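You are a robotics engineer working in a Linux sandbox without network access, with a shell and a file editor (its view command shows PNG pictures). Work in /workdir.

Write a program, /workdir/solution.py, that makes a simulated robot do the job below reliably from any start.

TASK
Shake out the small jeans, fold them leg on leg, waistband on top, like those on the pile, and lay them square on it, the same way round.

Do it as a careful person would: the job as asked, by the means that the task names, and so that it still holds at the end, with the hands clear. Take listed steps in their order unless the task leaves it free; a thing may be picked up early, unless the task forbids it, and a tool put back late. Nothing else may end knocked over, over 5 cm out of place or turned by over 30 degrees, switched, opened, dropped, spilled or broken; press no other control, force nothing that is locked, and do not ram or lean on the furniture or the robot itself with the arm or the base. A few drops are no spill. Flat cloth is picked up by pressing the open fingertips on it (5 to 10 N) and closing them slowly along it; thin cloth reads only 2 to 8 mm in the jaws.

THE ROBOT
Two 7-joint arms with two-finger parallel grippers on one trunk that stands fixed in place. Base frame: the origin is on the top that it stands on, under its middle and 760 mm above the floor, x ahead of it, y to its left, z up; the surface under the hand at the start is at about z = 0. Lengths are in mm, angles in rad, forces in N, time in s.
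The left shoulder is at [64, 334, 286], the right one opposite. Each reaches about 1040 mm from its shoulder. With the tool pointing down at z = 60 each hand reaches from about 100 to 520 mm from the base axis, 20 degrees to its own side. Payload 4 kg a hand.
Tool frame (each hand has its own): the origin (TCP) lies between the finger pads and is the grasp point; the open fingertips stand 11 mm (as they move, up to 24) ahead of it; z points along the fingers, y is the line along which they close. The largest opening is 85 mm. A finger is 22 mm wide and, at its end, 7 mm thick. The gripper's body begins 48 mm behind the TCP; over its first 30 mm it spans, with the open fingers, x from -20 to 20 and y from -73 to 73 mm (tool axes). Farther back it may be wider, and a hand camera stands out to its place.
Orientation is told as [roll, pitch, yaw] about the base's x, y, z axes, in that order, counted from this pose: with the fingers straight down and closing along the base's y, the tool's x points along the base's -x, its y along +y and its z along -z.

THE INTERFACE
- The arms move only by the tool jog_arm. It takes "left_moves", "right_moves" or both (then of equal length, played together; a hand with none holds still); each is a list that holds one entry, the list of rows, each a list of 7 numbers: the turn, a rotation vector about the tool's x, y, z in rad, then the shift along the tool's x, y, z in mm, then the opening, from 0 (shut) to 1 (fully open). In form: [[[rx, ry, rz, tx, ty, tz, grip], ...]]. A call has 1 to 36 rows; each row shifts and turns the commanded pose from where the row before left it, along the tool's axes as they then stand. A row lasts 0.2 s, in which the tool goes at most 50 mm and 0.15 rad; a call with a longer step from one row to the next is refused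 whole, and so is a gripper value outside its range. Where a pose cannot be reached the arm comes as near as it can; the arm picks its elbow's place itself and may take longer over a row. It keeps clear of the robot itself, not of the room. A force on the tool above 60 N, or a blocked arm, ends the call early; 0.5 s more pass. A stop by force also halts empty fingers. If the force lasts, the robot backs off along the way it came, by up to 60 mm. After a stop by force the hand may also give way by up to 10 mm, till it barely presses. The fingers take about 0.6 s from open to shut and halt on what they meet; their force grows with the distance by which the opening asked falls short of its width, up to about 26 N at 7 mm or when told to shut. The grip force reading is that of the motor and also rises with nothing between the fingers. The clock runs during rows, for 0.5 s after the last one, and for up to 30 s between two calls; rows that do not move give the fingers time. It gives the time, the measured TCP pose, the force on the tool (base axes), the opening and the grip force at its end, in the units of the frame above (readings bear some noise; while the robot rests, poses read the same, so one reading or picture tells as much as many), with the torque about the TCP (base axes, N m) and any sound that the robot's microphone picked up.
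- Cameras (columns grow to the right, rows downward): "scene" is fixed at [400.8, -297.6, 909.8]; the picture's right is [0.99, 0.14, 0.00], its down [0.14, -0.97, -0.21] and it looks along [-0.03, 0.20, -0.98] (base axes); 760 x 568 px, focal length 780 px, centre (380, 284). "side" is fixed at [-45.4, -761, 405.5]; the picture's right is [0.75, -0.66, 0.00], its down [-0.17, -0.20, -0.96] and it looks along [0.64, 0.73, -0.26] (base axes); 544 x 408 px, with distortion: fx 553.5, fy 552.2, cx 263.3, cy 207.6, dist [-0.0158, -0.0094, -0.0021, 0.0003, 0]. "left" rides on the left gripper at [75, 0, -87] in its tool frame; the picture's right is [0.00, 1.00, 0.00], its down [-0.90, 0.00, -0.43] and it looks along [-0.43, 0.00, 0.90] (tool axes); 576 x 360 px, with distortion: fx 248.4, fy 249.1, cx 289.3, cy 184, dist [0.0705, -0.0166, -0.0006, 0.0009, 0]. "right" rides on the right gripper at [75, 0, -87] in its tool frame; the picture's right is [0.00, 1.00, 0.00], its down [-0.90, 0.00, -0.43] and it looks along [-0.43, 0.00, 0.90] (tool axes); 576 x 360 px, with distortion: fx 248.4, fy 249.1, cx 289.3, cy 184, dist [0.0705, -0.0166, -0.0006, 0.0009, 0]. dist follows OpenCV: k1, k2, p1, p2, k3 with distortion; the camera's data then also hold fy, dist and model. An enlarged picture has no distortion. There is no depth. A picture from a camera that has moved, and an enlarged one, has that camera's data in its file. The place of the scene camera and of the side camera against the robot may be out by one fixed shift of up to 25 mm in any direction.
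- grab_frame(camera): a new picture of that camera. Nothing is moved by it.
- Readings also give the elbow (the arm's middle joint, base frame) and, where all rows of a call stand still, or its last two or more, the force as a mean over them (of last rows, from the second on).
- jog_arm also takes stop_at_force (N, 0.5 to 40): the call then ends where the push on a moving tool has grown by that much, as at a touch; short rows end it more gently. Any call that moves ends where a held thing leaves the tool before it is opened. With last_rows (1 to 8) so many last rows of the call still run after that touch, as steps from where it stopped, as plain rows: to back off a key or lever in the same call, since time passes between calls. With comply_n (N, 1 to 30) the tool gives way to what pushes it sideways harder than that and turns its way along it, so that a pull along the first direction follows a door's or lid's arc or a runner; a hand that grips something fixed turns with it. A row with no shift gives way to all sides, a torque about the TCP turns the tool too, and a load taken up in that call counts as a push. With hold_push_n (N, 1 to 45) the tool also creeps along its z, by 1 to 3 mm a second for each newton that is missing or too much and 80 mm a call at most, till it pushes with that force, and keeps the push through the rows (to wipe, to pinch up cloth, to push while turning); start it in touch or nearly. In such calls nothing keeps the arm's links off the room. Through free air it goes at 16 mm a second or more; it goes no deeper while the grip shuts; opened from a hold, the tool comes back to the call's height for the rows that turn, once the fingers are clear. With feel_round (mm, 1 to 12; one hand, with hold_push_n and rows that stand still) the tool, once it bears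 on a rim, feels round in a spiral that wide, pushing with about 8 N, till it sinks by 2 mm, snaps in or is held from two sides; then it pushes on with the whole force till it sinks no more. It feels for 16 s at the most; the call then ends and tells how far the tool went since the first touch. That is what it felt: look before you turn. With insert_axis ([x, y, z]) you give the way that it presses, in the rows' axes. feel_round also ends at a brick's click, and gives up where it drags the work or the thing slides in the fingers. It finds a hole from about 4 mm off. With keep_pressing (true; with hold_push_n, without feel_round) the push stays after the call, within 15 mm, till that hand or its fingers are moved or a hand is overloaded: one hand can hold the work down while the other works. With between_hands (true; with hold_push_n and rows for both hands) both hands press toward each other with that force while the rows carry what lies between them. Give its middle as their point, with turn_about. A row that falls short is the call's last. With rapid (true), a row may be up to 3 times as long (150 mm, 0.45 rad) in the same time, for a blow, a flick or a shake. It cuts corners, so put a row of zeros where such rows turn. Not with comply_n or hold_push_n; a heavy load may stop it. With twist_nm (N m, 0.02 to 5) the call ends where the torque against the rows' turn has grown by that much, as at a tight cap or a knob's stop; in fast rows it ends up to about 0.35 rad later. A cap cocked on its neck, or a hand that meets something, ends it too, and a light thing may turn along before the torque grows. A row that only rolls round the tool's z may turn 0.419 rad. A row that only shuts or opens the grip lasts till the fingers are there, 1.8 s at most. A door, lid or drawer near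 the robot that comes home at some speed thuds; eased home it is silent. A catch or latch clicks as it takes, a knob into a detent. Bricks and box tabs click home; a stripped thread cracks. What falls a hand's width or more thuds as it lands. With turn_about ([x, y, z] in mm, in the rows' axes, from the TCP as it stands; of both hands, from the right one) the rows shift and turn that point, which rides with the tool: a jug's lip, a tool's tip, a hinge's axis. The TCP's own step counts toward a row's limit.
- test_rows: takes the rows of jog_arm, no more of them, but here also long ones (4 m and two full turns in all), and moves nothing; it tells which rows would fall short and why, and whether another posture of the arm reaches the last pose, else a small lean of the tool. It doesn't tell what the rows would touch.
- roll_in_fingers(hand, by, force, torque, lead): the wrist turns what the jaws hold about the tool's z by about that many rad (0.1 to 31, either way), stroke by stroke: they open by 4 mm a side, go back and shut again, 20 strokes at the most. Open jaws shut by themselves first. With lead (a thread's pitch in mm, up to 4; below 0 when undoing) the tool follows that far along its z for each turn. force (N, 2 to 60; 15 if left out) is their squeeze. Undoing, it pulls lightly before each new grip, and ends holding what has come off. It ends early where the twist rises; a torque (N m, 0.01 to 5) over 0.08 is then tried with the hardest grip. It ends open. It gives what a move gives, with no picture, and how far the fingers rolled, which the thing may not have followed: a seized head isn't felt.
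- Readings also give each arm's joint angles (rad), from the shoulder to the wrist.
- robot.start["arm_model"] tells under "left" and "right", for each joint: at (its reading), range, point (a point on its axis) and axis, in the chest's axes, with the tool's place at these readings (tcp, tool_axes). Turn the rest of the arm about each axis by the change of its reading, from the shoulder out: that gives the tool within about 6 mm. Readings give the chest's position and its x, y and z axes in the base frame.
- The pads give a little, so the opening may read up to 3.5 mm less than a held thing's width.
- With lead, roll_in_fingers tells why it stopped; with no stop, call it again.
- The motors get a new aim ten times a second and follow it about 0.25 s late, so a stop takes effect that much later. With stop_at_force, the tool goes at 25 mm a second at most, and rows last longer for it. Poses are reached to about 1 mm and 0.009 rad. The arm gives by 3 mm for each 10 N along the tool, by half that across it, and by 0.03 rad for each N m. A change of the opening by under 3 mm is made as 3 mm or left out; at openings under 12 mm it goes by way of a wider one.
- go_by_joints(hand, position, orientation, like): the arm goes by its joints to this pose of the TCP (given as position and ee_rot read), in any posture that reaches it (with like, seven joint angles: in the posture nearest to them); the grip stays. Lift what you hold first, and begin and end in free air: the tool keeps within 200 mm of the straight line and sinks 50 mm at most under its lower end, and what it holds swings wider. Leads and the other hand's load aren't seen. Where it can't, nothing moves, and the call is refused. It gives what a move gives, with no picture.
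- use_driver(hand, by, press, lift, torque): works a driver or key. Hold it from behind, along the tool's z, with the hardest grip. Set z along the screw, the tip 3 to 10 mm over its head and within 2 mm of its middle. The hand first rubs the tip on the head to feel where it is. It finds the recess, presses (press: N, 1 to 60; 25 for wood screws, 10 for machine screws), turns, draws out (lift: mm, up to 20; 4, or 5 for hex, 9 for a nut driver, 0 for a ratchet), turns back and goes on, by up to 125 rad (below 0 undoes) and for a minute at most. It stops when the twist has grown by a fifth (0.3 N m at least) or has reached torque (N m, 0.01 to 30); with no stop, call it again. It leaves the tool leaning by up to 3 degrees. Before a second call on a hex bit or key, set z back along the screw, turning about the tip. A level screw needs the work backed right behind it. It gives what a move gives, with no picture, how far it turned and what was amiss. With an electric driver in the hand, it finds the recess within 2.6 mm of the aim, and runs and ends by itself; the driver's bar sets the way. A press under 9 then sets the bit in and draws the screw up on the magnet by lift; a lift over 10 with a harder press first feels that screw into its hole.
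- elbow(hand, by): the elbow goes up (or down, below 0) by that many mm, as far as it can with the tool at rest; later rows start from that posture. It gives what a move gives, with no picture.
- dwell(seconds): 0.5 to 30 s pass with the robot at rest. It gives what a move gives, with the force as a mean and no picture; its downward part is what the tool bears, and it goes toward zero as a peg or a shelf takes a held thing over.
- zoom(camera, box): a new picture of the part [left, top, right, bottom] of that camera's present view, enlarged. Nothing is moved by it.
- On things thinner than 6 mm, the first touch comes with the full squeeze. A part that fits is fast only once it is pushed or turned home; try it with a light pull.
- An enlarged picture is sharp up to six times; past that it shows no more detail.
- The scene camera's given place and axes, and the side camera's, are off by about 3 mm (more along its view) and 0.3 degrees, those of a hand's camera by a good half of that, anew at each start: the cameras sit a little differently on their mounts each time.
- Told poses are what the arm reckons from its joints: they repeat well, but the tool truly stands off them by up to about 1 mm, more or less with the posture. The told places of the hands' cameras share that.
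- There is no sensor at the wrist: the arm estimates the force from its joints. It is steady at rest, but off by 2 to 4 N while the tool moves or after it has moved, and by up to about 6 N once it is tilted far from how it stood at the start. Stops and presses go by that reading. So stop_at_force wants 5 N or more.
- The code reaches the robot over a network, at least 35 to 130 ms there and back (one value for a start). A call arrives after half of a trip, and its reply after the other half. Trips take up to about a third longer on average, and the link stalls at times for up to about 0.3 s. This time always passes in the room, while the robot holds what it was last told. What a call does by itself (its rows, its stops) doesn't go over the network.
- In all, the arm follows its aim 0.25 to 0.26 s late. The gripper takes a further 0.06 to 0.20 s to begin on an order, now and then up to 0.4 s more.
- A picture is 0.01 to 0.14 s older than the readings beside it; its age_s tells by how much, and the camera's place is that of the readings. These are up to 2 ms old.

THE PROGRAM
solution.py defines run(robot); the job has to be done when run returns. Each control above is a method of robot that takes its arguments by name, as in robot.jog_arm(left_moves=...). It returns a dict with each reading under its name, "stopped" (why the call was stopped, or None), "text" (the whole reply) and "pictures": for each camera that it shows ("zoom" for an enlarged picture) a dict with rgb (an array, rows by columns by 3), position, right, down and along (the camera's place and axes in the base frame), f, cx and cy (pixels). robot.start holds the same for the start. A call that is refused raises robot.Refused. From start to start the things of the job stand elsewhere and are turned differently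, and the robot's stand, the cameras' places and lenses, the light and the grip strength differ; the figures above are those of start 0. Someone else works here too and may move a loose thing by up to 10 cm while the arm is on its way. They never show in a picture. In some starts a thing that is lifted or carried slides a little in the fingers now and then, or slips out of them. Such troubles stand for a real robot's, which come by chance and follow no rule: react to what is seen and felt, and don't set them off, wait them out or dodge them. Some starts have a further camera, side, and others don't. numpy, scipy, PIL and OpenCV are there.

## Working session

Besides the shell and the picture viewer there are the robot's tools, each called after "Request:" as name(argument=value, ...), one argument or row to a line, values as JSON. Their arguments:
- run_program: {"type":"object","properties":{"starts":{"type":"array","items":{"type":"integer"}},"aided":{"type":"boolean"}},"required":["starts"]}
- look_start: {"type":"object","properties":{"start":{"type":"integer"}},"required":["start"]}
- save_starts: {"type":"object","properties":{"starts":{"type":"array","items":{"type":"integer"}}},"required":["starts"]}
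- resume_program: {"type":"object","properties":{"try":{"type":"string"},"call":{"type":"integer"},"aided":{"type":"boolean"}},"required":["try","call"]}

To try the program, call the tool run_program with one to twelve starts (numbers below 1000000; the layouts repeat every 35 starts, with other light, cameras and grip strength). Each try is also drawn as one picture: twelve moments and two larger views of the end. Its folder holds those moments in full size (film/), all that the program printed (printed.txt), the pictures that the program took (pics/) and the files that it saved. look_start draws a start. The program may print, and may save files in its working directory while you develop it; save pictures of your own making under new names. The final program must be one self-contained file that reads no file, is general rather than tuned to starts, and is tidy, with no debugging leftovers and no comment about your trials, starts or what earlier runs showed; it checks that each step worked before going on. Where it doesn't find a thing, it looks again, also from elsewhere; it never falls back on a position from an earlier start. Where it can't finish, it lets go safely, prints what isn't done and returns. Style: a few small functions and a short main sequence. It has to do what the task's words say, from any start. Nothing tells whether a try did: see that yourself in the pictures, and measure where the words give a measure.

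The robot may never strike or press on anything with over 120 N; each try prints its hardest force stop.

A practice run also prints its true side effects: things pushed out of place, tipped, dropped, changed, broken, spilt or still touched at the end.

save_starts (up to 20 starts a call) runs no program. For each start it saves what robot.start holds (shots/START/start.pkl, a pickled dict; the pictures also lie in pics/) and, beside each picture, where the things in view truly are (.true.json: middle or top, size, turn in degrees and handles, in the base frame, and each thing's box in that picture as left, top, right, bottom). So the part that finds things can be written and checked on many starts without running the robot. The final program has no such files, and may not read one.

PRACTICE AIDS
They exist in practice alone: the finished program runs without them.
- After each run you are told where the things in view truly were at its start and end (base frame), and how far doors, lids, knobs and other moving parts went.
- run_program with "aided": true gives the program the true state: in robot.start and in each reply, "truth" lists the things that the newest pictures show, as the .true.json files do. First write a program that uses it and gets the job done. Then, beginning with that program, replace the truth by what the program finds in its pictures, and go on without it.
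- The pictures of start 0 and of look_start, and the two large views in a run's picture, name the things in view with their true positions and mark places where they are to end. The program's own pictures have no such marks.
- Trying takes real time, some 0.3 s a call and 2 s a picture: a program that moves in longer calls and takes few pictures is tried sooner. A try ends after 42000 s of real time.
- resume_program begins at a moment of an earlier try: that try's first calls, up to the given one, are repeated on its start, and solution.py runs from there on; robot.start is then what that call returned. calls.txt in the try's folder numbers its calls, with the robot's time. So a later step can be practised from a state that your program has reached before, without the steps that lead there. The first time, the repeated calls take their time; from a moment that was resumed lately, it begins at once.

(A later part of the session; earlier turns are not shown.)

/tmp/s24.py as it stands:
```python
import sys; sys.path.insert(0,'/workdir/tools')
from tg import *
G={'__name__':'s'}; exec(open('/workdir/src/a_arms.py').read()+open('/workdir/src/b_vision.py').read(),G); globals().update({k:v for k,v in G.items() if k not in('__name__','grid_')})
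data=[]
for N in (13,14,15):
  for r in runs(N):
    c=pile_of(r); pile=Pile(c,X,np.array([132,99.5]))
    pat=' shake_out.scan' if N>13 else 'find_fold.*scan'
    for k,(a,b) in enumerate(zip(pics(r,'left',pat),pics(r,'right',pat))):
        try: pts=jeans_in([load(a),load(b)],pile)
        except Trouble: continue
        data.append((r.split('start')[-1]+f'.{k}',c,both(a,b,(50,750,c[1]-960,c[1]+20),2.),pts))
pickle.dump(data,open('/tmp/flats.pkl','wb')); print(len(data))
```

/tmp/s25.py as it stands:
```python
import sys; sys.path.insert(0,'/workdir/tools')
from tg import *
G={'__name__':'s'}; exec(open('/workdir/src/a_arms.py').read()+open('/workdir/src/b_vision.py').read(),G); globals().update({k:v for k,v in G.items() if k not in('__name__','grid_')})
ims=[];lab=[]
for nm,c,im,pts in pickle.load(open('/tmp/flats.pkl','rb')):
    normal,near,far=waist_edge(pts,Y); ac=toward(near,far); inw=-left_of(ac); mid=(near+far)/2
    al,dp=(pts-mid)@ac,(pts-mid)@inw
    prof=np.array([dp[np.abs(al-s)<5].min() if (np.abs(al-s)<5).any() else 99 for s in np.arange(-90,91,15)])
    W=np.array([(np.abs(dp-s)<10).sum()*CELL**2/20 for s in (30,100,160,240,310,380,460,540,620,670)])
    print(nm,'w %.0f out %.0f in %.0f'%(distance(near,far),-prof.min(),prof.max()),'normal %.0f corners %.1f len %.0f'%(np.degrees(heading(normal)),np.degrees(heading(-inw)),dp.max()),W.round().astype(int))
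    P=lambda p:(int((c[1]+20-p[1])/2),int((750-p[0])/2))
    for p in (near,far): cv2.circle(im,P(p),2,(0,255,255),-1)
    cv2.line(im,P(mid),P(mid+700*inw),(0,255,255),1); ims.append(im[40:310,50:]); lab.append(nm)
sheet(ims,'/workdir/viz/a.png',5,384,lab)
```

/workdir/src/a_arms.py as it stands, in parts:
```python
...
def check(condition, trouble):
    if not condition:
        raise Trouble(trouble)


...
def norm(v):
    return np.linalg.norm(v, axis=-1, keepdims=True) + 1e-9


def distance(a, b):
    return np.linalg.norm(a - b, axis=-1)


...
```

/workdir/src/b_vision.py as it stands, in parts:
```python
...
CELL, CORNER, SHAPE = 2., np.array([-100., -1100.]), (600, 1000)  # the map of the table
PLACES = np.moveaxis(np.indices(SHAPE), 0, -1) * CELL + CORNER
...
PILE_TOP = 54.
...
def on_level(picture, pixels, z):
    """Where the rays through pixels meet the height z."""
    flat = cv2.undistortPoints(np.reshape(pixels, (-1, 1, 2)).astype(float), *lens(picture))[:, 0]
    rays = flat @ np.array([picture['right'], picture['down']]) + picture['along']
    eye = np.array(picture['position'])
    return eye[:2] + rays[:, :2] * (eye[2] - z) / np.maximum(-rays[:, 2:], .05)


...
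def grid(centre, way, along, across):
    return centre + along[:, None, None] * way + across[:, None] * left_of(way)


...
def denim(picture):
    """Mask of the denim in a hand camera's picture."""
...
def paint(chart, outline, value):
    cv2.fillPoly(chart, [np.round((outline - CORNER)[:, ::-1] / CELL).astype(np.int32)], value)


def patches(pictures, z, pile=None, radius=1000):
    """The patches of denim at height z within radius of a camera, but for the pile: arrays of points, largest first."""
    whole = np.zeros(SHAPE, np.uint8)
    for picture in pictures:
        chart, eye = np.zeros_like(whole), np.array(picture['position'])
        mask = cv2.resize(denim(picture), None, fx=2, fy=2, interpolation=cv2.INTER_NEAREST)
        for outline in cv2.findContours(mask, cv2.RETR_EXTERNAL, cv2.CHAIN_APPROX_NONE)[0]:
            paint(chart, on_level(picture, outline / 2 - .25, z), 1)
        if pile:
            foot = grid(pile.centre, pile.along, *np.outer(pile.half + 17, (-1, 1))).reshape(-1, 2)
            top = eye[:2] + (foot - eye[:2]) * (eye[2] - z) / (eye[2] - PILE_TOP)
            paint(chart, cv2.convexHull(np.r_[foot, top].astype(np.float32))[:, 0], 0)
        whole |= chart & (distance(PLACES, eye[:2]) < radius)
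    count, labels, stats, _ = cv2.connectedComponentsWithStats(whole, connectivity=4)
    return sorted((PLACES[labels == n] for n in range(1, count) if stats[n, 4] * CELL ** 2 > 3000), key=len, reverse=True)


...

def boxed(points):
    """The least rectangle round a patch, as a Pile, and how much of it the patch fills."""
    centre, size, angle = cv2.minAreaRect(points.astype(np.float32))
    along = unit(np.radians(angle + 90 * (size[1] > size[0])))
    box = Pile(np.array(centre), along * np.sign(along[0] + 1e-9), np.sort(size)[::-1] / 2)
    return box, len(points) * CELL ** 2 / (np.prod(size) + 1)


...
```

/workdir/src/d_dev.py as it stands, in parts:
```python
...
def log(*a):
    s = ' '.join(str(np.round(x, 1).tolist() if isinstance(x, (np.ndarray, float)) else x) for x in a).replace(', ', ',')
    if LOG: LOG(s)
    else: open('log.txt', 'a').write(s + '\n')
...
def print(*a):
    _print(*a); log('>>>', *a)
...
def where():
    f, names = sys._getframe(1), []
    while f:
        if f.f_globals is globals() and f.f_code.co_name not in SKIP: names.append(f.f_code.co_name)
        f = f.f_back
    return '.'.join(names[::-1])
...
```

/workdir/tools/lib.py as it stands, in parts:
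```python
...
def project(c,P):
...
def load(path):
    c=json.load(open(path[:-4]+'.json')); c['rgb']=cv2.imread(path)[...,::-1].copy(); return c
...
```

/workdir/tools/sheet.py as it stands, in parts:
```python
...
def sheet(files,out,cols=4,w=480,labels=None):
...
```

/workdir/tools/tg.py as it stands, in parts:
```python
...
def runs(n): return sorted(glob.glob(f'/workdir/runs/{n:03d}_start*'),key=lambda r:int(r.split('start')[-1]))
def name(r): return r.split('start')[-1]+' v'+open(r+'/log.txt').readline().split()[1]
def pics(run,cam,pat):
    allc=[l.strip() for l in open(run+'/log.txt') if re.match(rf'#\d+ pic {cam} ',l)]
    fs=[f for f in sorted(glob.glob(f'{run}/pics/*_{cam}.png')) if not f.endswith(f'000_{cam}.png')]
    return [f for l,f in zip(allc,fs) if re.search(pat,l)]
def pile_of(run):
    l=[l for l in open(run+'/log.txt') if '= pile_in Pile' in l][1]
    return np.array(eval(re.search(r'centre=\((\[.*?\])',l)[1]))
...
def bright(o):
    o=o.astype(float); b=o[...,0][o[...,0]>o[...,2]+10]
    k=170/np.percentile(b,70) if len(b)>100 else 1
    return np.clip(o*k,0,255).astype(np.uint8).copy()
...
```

View /workdir/viz/a.png

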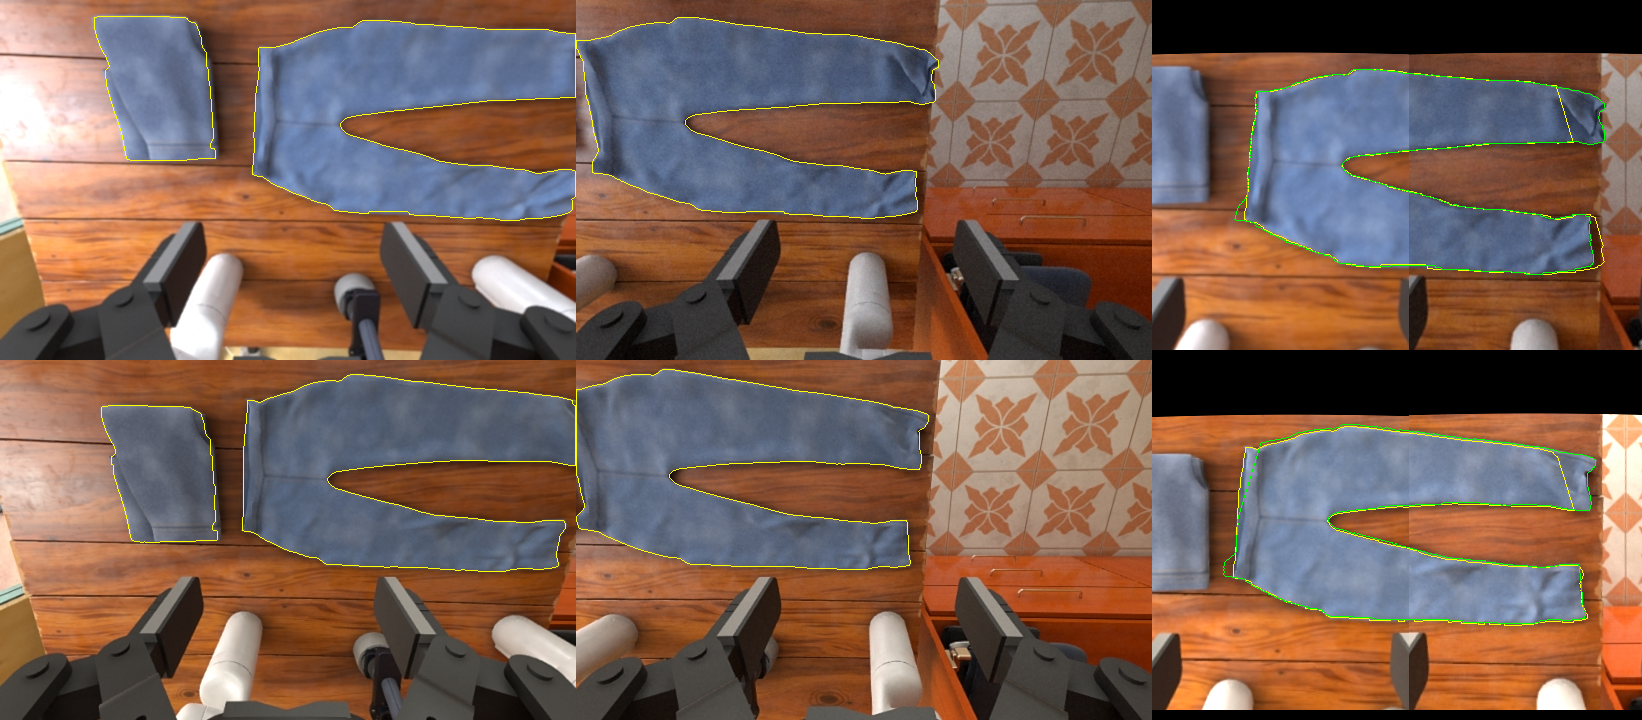

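```bash
cd /workdir; cp src/b_vision.py tools/old/b15.py; cp src/c_task.py tools/old/c15.py; python3 - <<'E'
p='src/b_vision.py'; s=open(p).read()
old=s[s.index('def patches'):s.index('def boxed')]
new='''def patches(pictures, z, pile=None):
    """The patches of denim at height z but for the pile, as the nearest camera sees them: arrays of points, largest first."""
    whole, nearest = np.zeros(SHAPE, np.uint8), np.full(SHAPE, np.inf)
    for picture in pictures:
        chart, eye = np.zeros_like(whole), np.array(picture['position'])
        mask = cv2.resize(denim(picture), None, fx=2, fy=2, interpolation=cv2.INTER_NEAREST)
        for outline in cv2.findContours(mask, cv2.RETR_EXTERNAL, cv2.CHAIN_APPROX_NONE)[0]:
            paint(chart, on_level(picture, outline / 2 - .25, z), 1)
        if pile:
            foot = grid(pile.centre, pile.along, *np.outer(pile.half + 17, (-1, 1))).reshape(-1, 2)
            top = eye[:2] + (foot - eye[:2]) * (eye[2] - z) / (eye[2] - PILE_TOP)
            paint(chart, cv2.convexHull(np.r_[foot, top].astype(np.float32))[:, 0], 0)
        far = distance(PLACES, eye[:2])
        whole, nearest = np.where(far < nearest, chart, whole), np.minimum(far, nearest)
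    count, labels, stats, _ = cv2.connectedComponentsWithStats(whole, connectivity=4)
    return sorted((PLACES[labels == n] for n in range(1, count) if stats[n, 4] * CELL ** 2 > 3000), key=len, reverse=True)


def jeans_in(pictures, pile, z=6):
    found = patches(pictures, z, pile)
    check(found, 'the jeans are not in sight')
    return found[0]


'''
open(p,'w').write(s.replace(old,new))
E
cat > /tmp/s27.py <<'E'
import sys; sys.path.insert(0,'/workdir/tools')
from tg import *
def mod(v,c):
    G={'__name__':'s'}; exec(open('/workdir/src/a_arms.py').read()+open(v).read()+open(c).read(),G); G['log']=lambda *a:0; return G
O,Nw=mod('/workdir/tools/old/b15.py','/workdir/tools/old/c15.py'),mod('/workdir/src/b_vision.py','/workdir/tools/old/c15.py')
def res(G,fn,A,B,c):
    pile=G['Pile'](c,G['X'],np.array([132,99.5])); G['scan']=lambda arms,pile,z=6,x=None:G['jeans_in']([A,B],pile,z)
    try: return G[fn](None,pile)
    except G['Trouble'] as t: return None
for fn in ('find_strip','find_waist','find_hems'):
  print(fn)
  for N in ((13,14,15) if fn=='find_strip' else (15,)):
    for r in runs(N):
        c=pile_of(r)
        for a,b in list(zip(pics(r,'left',fn+'.*scan'),pics(r,'right',fn+'.*scan')))[:1]:
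            A,B=load(a),load(b); o,n=res(O,fn,A,B,c),res(Nw,fn,A,B,c)
            if o is None or n is None: print(name(r),o is None,n is None); continue
            if fn=='find_strip': print(name(r),'dwaist',(n.waist-o.waist).round(),'dhem',(n.hem-o.hem).round(),'len %.0f -> %.0f'%(np.linalg.norm(o.waist-o.hem),np.linalg.norm(n.waist-n.hem)),'bulge %.0f %.0f'%(o.bulge,n.bulge))
            else: print(name(r),*[(h,(n[h][0]-o[h][0]).round().tolist()) for h in n])
E
python3 /tmp/s27.py
```

```text
find_strip
140 v8 dwaist [0. 0.] dhem [1. 0.] len 721 -> 720 bulge -9 -10
141 v3 dwaist [-2. -1.] dhem [ 2. 12.] len 726 -> 712 bulge -17 -17
142 v7 dwaist [-1. -2.] dhem [5. 4.] len 722 -> 716 bulge -10 -12
143 v6 dwaist [  0. -15.] dhem [4. 0.] len 734 -> 718 bulge -13 -16
144 v11 dwaist [  2. -19.] dhem [-3.  7.] len 743 -> 717 bulge -13 -13
153 v9 dwaist [-0. -8.] dhem [2. 1.] len 729 -> 720 bulge -14 -16
161 v4 dwaist [ 0. -7.] dhem [-0. -0.] len 730 -> 723 bulge -20 -20
167 v10 dwaist [ -3. -11.] dhem [3. 0.] len 728 -> 717 bulge -20 -22
172 v2 dwaist [2. 2.] dhem [ 0. 10.] len 711 -> 703 bulge -26 -26
180 v1 dwaist [ -6. -22.] dhem [-2.  2.] len 711 -> 687 bulge -27 -26
185 v10 dwaist [ -0. -28.] dhem [0. 0.] len 737 -> 709 bulge -12 -13
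187 v8 dwaist [  1. -20.] dhem [0. 4.] len 729 -> 705 bulge -8 -10
145 v6 dwaist [10. -7.] dhem [-5.  3.] len 725 -> 716 bulge -28 -31
151 v8 dwaist [ -3. -19.] dhem [2. 7.] len 748 -> 722 bulge -19 -21
156 v0 dwaist [ -1. -20.] dhem [10. 12.] len 740 -> 707 bulge -21 -24
158 v4 dwaist [-2.  0.] dhem [ 3. -0.] len 723 -> 723 bulge -21 -23
165 v11 dwaist [  1. -11.] dhem [1. 0.] len 726 -> 715 bulge -13 -14
169 v1 dwaist [  4. -25.] dhem [13. -0.] len 726 -> 700 bulge -18 -28
174 v9 dwaist [ 2. -8.] dhem [1. 9.] len 707 -> 690 bulge -31 -32
find_waist
145 v6 ('right', [8.0, -16.0]) ('left', [2.0, -12.0])
147 v2 True True
149 v10 False True
151 v8 ('right', [-2.0, -17.0]) ('left', [-2.0, -15.0])
156 v0 ('right', [-4.0, -21.0]) ('left', [2.0, -15.0])
158 v4 ('right', [-4.0, -13.0]) ('left', [-4.0, -11.0])
159 v7 True True
162 v5 ('right', [-59.0, -54.0]) ('left', [-3.0, -18.0])
165 v11 ('right', [-2.0, -13.0]) ('left', [16.0, -7.0])
168 v3 ('right', [-22.0, -33.0]) ('left', [-4.0, -13.0])
169 v1 ('right', [-8.0, -17.0]) ('left', [-4.0, -11.0])
174 v9 ('right', [-4.0, -15.0]) ('left', [4.0, -13.0])
find_hems
145 v6 ('left', [2.0, 0.0]) ('right', [2.0, -6.0])
149 v10 ('left', [-1.0, -10.0]) ('right', [-2.0, -5.0])
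151 v8 ('left', [-0.0, -0.0]) ('right', [-2.0, -13.0])
156 v0 ('left', [-0.0, -3.0]) ('right', [-0.0, -6.0])
158 v4 ('left', [-3.0, -0.0]) ('right', [-5.0, -2.0])
162 v5 ('left', [0.0, -4.0]) ('right', [1.0, -7.0])
165 v11 ('left', [1.0, -0.0]) ('right', [1.0, -8.0])
168 v3 ('left', [1.0, -12.0]) ('right', [1.0, -6.0])
169 v1 ('left', [-2.0, 2.0]) ('right', [8.0, -29.0])
174 v9 ('left', [1.0, 0.0]) ('right', [2.0, -6.0])
```

```bash
cd /workdir; cat > /tmp/s28.py <<'E'
import sys; sys.path.insert(0,'/workdir/tools')
from tg import *
ims=[];lab=[]
for r in runs(15):
    f=pics(r,'side','swing$')
    for k,x in enumerate(f[:3]):
        p=load(x); im=bright(cv2.imread(x)); c=pile_of(r); ln=min(c[0]+125,400)
        for dx in (-105,105):
            u=project(p,[[ln+dx,c[1]-70,z] for z in (0,745)]).astype(int); cv2.line(im,tuple(u[0].tolist()),tuple(u[1].tolist()),(0,255,255),1)
        ims.append(im[:300,:360]); lab.append(name(r)+f' lay{k+1}')
sheet(ims,'/workdir/viz/a.png',6,320,lab); print(len(ims))
E
python3 /tmp/s28.py; python3 /tmp/s24.py; python3 /tmp/s25.py; cp viz/a.png viz/b.png; python3 /tmp/s28.py
```

```text
31
32
140.0 w 262 out 12 in -3 normal 88 corners 86.5 len 712 [266 306 323 340 317 283 257 241 232 140]
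141.0 w 261 out 3 in 1 normal 86 corners 85.6 len 700 [270 325 352 334 309 280 255 244 227 194]
141.1 w 263 out 6 in 1 normal 86 corners 85.6 len 700 [275 323 353 336 306 278 255 246 219 193]
142.0 w 262 out 2 in 6 normal 90 corners 90.0 len 706 [277 328 361 336 306 279 255 246 213 197]
143.0 w 256 out 3 in 4 normal 86 corners 86.9 len 706 [272 326 356 336 302 282 257 242 215 186]
144.0 w 261 out 5 in 3 normal 84 corners 85.6 len 707 [274 329 356 342 310 277 259 240 225 166]
153.0 w 262 out 7 in -1 normal 90 corners 89.6 len 708 [271 326 357 340 293 282 261 239 203 184]
161.0 w 268 out 9 in -1 normal 88 corners 86.6 len 711 [272 315 338 335 305 282 254 243 233 235]
167.0 w 259 out 0 in 5 normal 86 corners 85.6 len 711 [269 327 359 336 289 273 257 249 205 186]
172.0 w 261 out 1 in 5 normal 84 corners 84.3 len 698 [274 328 360 333 305 276 253 237 159  74]
175.0 w 235 out -4 in 17 normal 104 corners 104.3 len 705 [248 263 284 315 273 271 250 196 117 114]
177.0 w 250 out 2 in 6 normal 92 corners 92.7 len 636 [262 326 344 262 264 236 253 231 124   0]
178.0 w 259 out 8 in -2 normal 82 corners 81.1 len 625 [268 325 352 322 230 235 272 264  56   0]
178.1 w 174 out 12 in -0 normal 84 corners 80.8 len 707 [208 255 299 307 301 277 261 247 189 115]
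179.0 w 166 out 8 in 4 normal 92 corners 87.9 len 693 [202 286 343 332 304 281 255 241 202 116]
180.0 w 256 out 3 in 3 normal 88 corners 87.3 len 655 [270 325 362 342 287 262 257 245 155   0]
183.0 w 203 out 18 in -0 normal 130 corners 141.0 len 477 [291 381 381 454 302 159  66   0   0   0]
185.0 w 254 out -1 in 7 normal 92 corners 92.3 len 703 [271 330 362 344 301 263 229 246 189 148]
187.0 w 249 out 6 in -1 normal 76 corners 76.1 len 673 [260 307 334 342 292 281 269 247 180  20]
200.0 w 251 out 9 in 0 normal 100 corners 98.7 len 682 [258 281 288 248 237 227 222 222 199  76]
200.1 w 246 out 10 in 0 normal 90 corners 87.2 len 670 [251 266 271 254 246 231 217 221 210  32]
145.0 w 241 out -3 in 14 normal 84 corners 83.8 len 698 [269 328 354 337 303 281 281 196 113 108]
145.1 w 236 out 5 in 4 normal 92 corners 90.5 len 689 [262 336 367 340 299 280 261 247 217 155]
149.0 w 305 out 19 in -11 normal 110 corners 111.2 len 603 [331 363 294 310 285 264 250 149   0   0]
149.1 w 252 out 24 in -9 normal 96 corners 102.8 len 661 [272 332 363 310 297 276 258 239  88   1]
151.0 w 255 out 3 in 2 normal 84 corners 84.6 len 703 [270 327 362 348 308 281 257 247 220 212]
156.0 w 264 out 1 in 3 normal 86 corners 86.5 len 701 [276 327 358 330 303 277 256 240 202 158]
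158.0 w 261 out 6 in -0 normal 86 corners 84.7 len 708 [270 329 360 336 305 279 254 244 223 227]
162.0 w 233 out 3 in 8 normal 86 corners 85.6 len 700 [270 325 354 334 285 265 255 239 222 211]
165.0 w 257 out 13 in -1 normal 84 corners 85.5 len 702 [263 292 291 300 290 275 258 243 229 231]
169.0 w 241 out 11 in -3 normal 98 corners 99.1 len 681 [244 335 371 290 288 275 252 235 135  63]
174.0 w 264 out -3 in 7 normal 86 corners 87.0 len 688 [274 327 362 344 292 261 255 198 194 118]
31
```

View /workdir/viz/a.png

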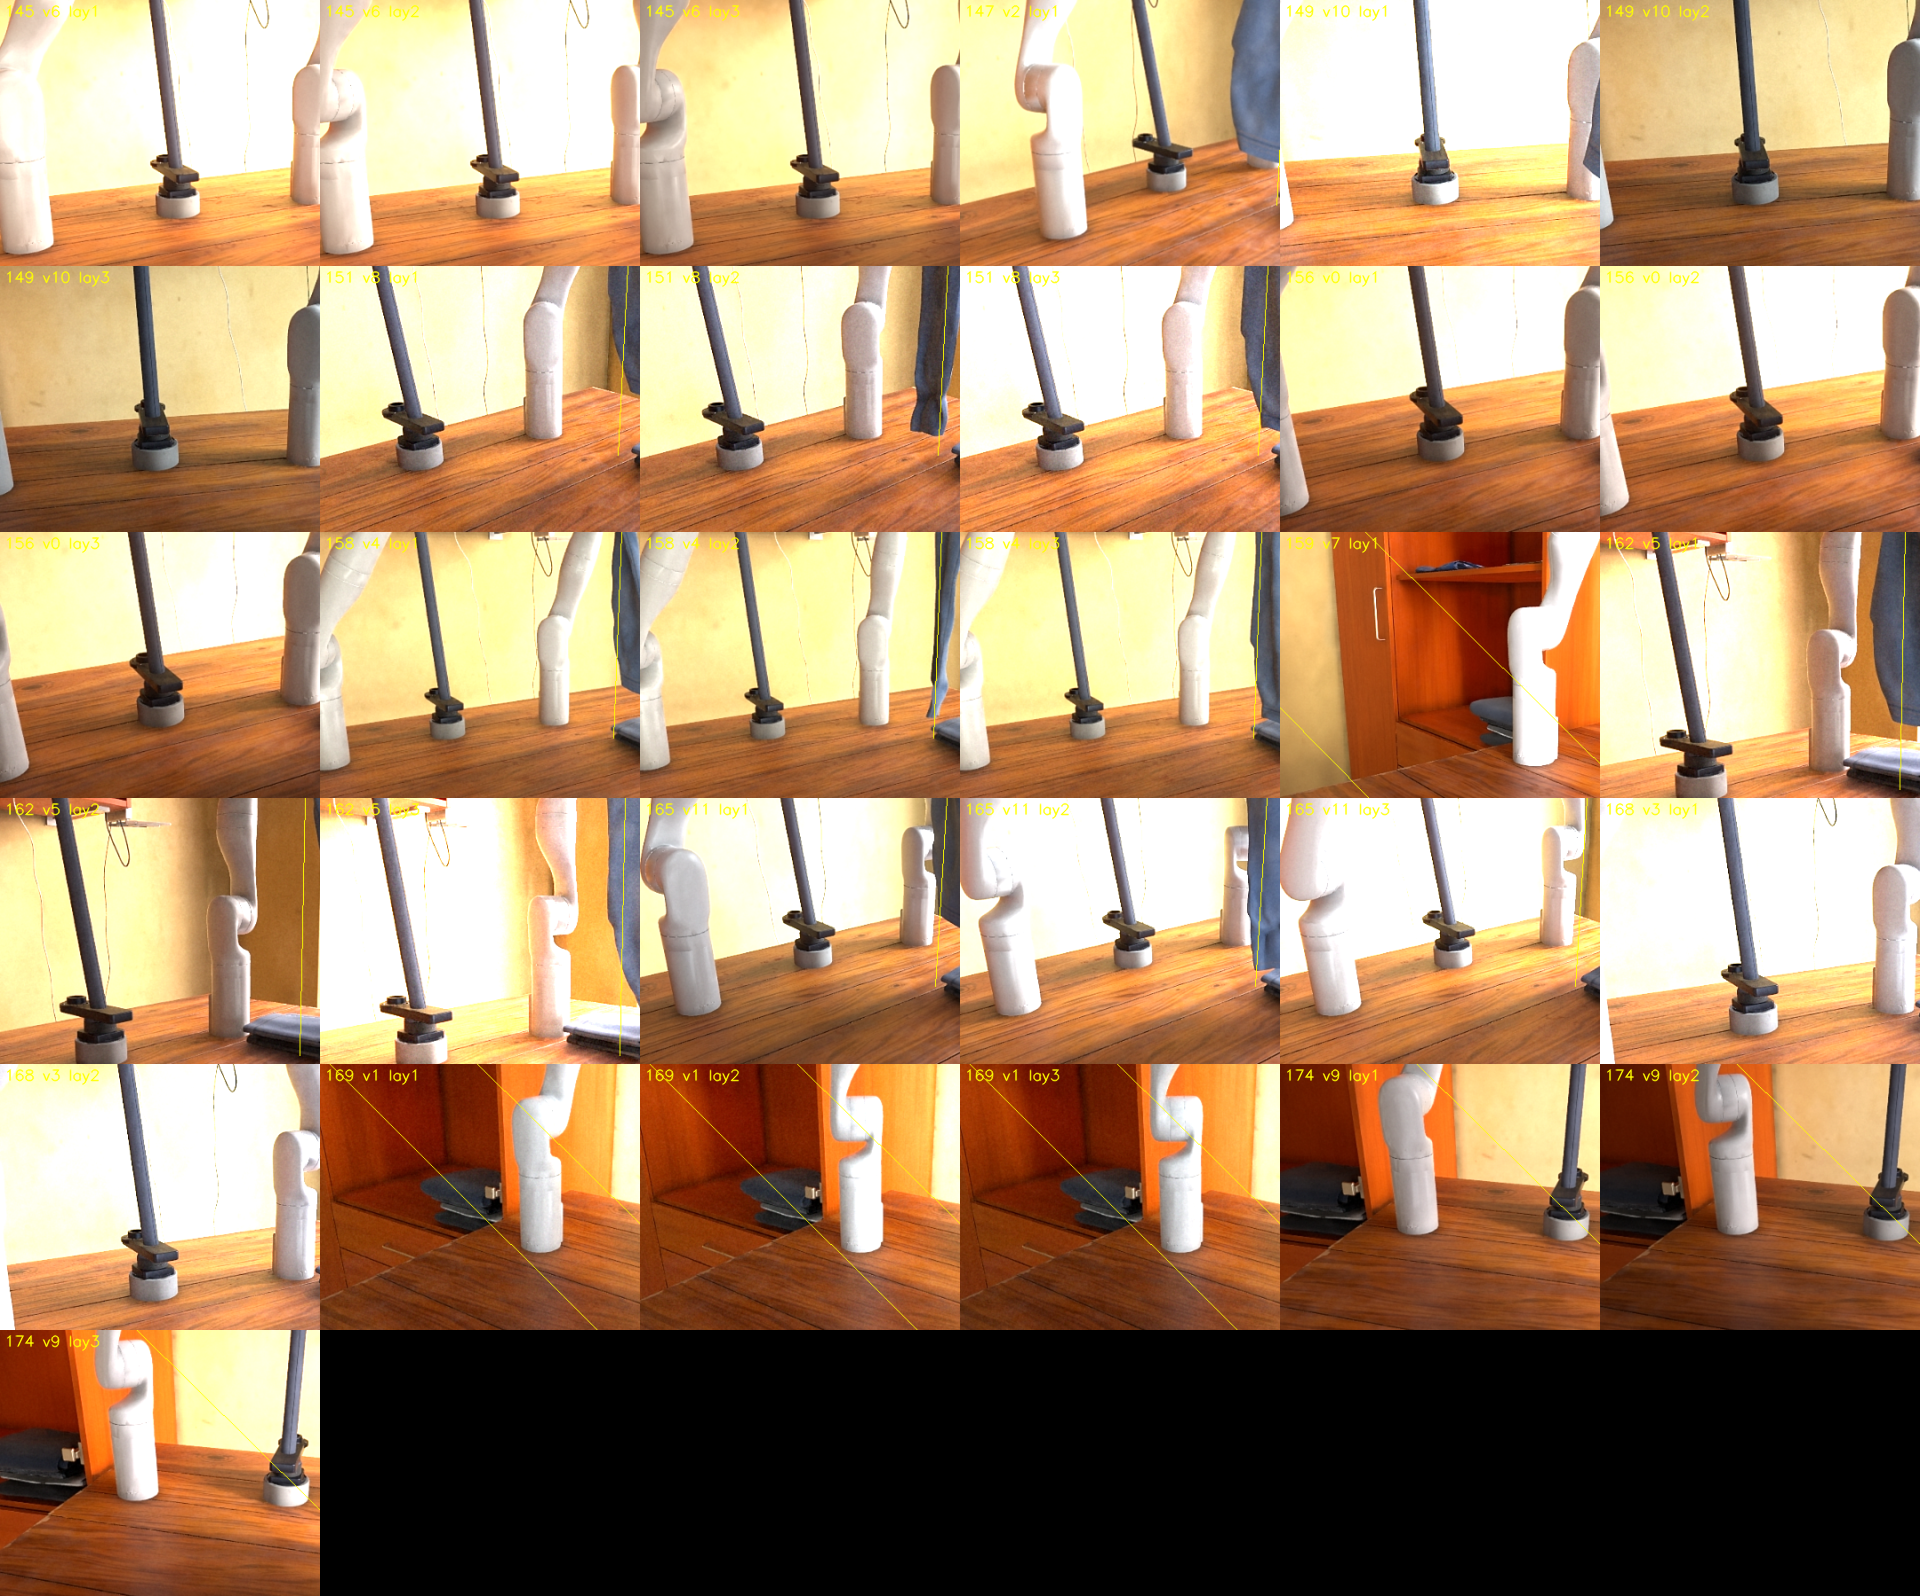

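```bash
cd /workdir; cat > /tmp/s29.py <<'E'
import sys; sys.path.insert(0,'/workdir/tools')
from tg import *
for r in runs(int(sys.argv[1])):
    L=open(r+'/log.txt').read().split('\n'); k=0
    for i,l in enumerate(L):
        if re.search(r'shake_and_lay.shake s',l):
            k+=1; hy=eval(re.search(r'l:(\[.*?\])',l)[1]); t0=float(re.search(r'\[([\d.]+)/',l)[1])
            T=[eval(x[6:]) for x in L[i+1:i+6] if x.startswith('    T')]
            nx=[x for x in L[i+1:i+9] if 'shake_and_lay.move' in x]
            t1=float(re.search(r'\[([\d.]+)/',nx[0])[1]) if nx else 0
            kind='1' if 'open_waist' in l else '3' if 'lay_by_hems' in l else '2'
            if kind!='2': print(name(r),'lay',kind,'dt %.2f'%(t1-t0),[(t['neck'][1]-hy[1],t['neck'][2],t['centre'][1]-hy[1]) for t in T if 'neck' in t])
E
python3 /tmp/s29.py 15
```

```text
145 v6 lay 1 dt 4.60 [(29, 168, -4), (29, 168, -3)]
145 v6 lay 3 dt 4.10 [(137, 100, 72), (126, 98, 65)]
145 v6 lay 3 dt 3.90 [(141, 114, 78), (132, 112, 70)]
147 v2 lay 1 dt 3.60 [(-96, 135, -35), (-109, 137, -39)]
149 v10 lay 1 dt 3.80 [(-183, 156, -62), (-161, 149, -55)]
149 v10 lay 3 dt 4.60 [(5, 131, 3), (19, 132, 8)]
149 v10 lay 3 dt 4.50 [(14, 128, 10), (-3, 128, 3)]
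151 v8 lay 1 dt 4.10 [(32, 140, 16), (49, 142, 22)]
151 v8 lay 3 dt 4.80 [(21, 103, 15), (-51, 104, -14)]
156 v0 lay 1 dt 3.80 [(-24, 134, -6), (-27, 134, -8)]
156 v0 lay 3 dt 4.00 [(157, 110, 76), (104, 99, 54)]
158 v4 lay 1 dt 3.90 [(28, 132, 15), (39, 132, 19)]
158 v4 lay 3 dt 4.50 [(-3, 83, 13), (-27, 83, 3)]
159 v7 lay 1 dt 4.30 [(-5, 120, -2), (-6, 120, -1)]
162 v5 lay 1 dt 3.90 [(-26, 142, -7), (-18, 141, -3)]
162 v5 lay 3 dt 4.80 [(130, 78, 68), (93, 72, 49)]
165 v11 lay 1 dt 3.60 [(109, 125, 42), (76, 120, 29)]
165 v11 lay 3 dt 4.70 [(-8, 83, 0), (1, 82, 4)]
168 v3 lay 1 dt 3.90 [(-12, 135, -6), (-18, 135, -9)]
169 v1 lay 1 dt 4.10 [(76, 110, 35), (101, 113, 44)]
169 v1 lay 3 dt 4.60 [(-71, 104, -19), (-49, 101, -10)]
174 v9 lay 1 dt 4.10 [(9, 138, 5), (10, 138, 5)]
174 v9 lay 3 dt 4.90 [(125, 81, 67), (68, 72, 38)]
```

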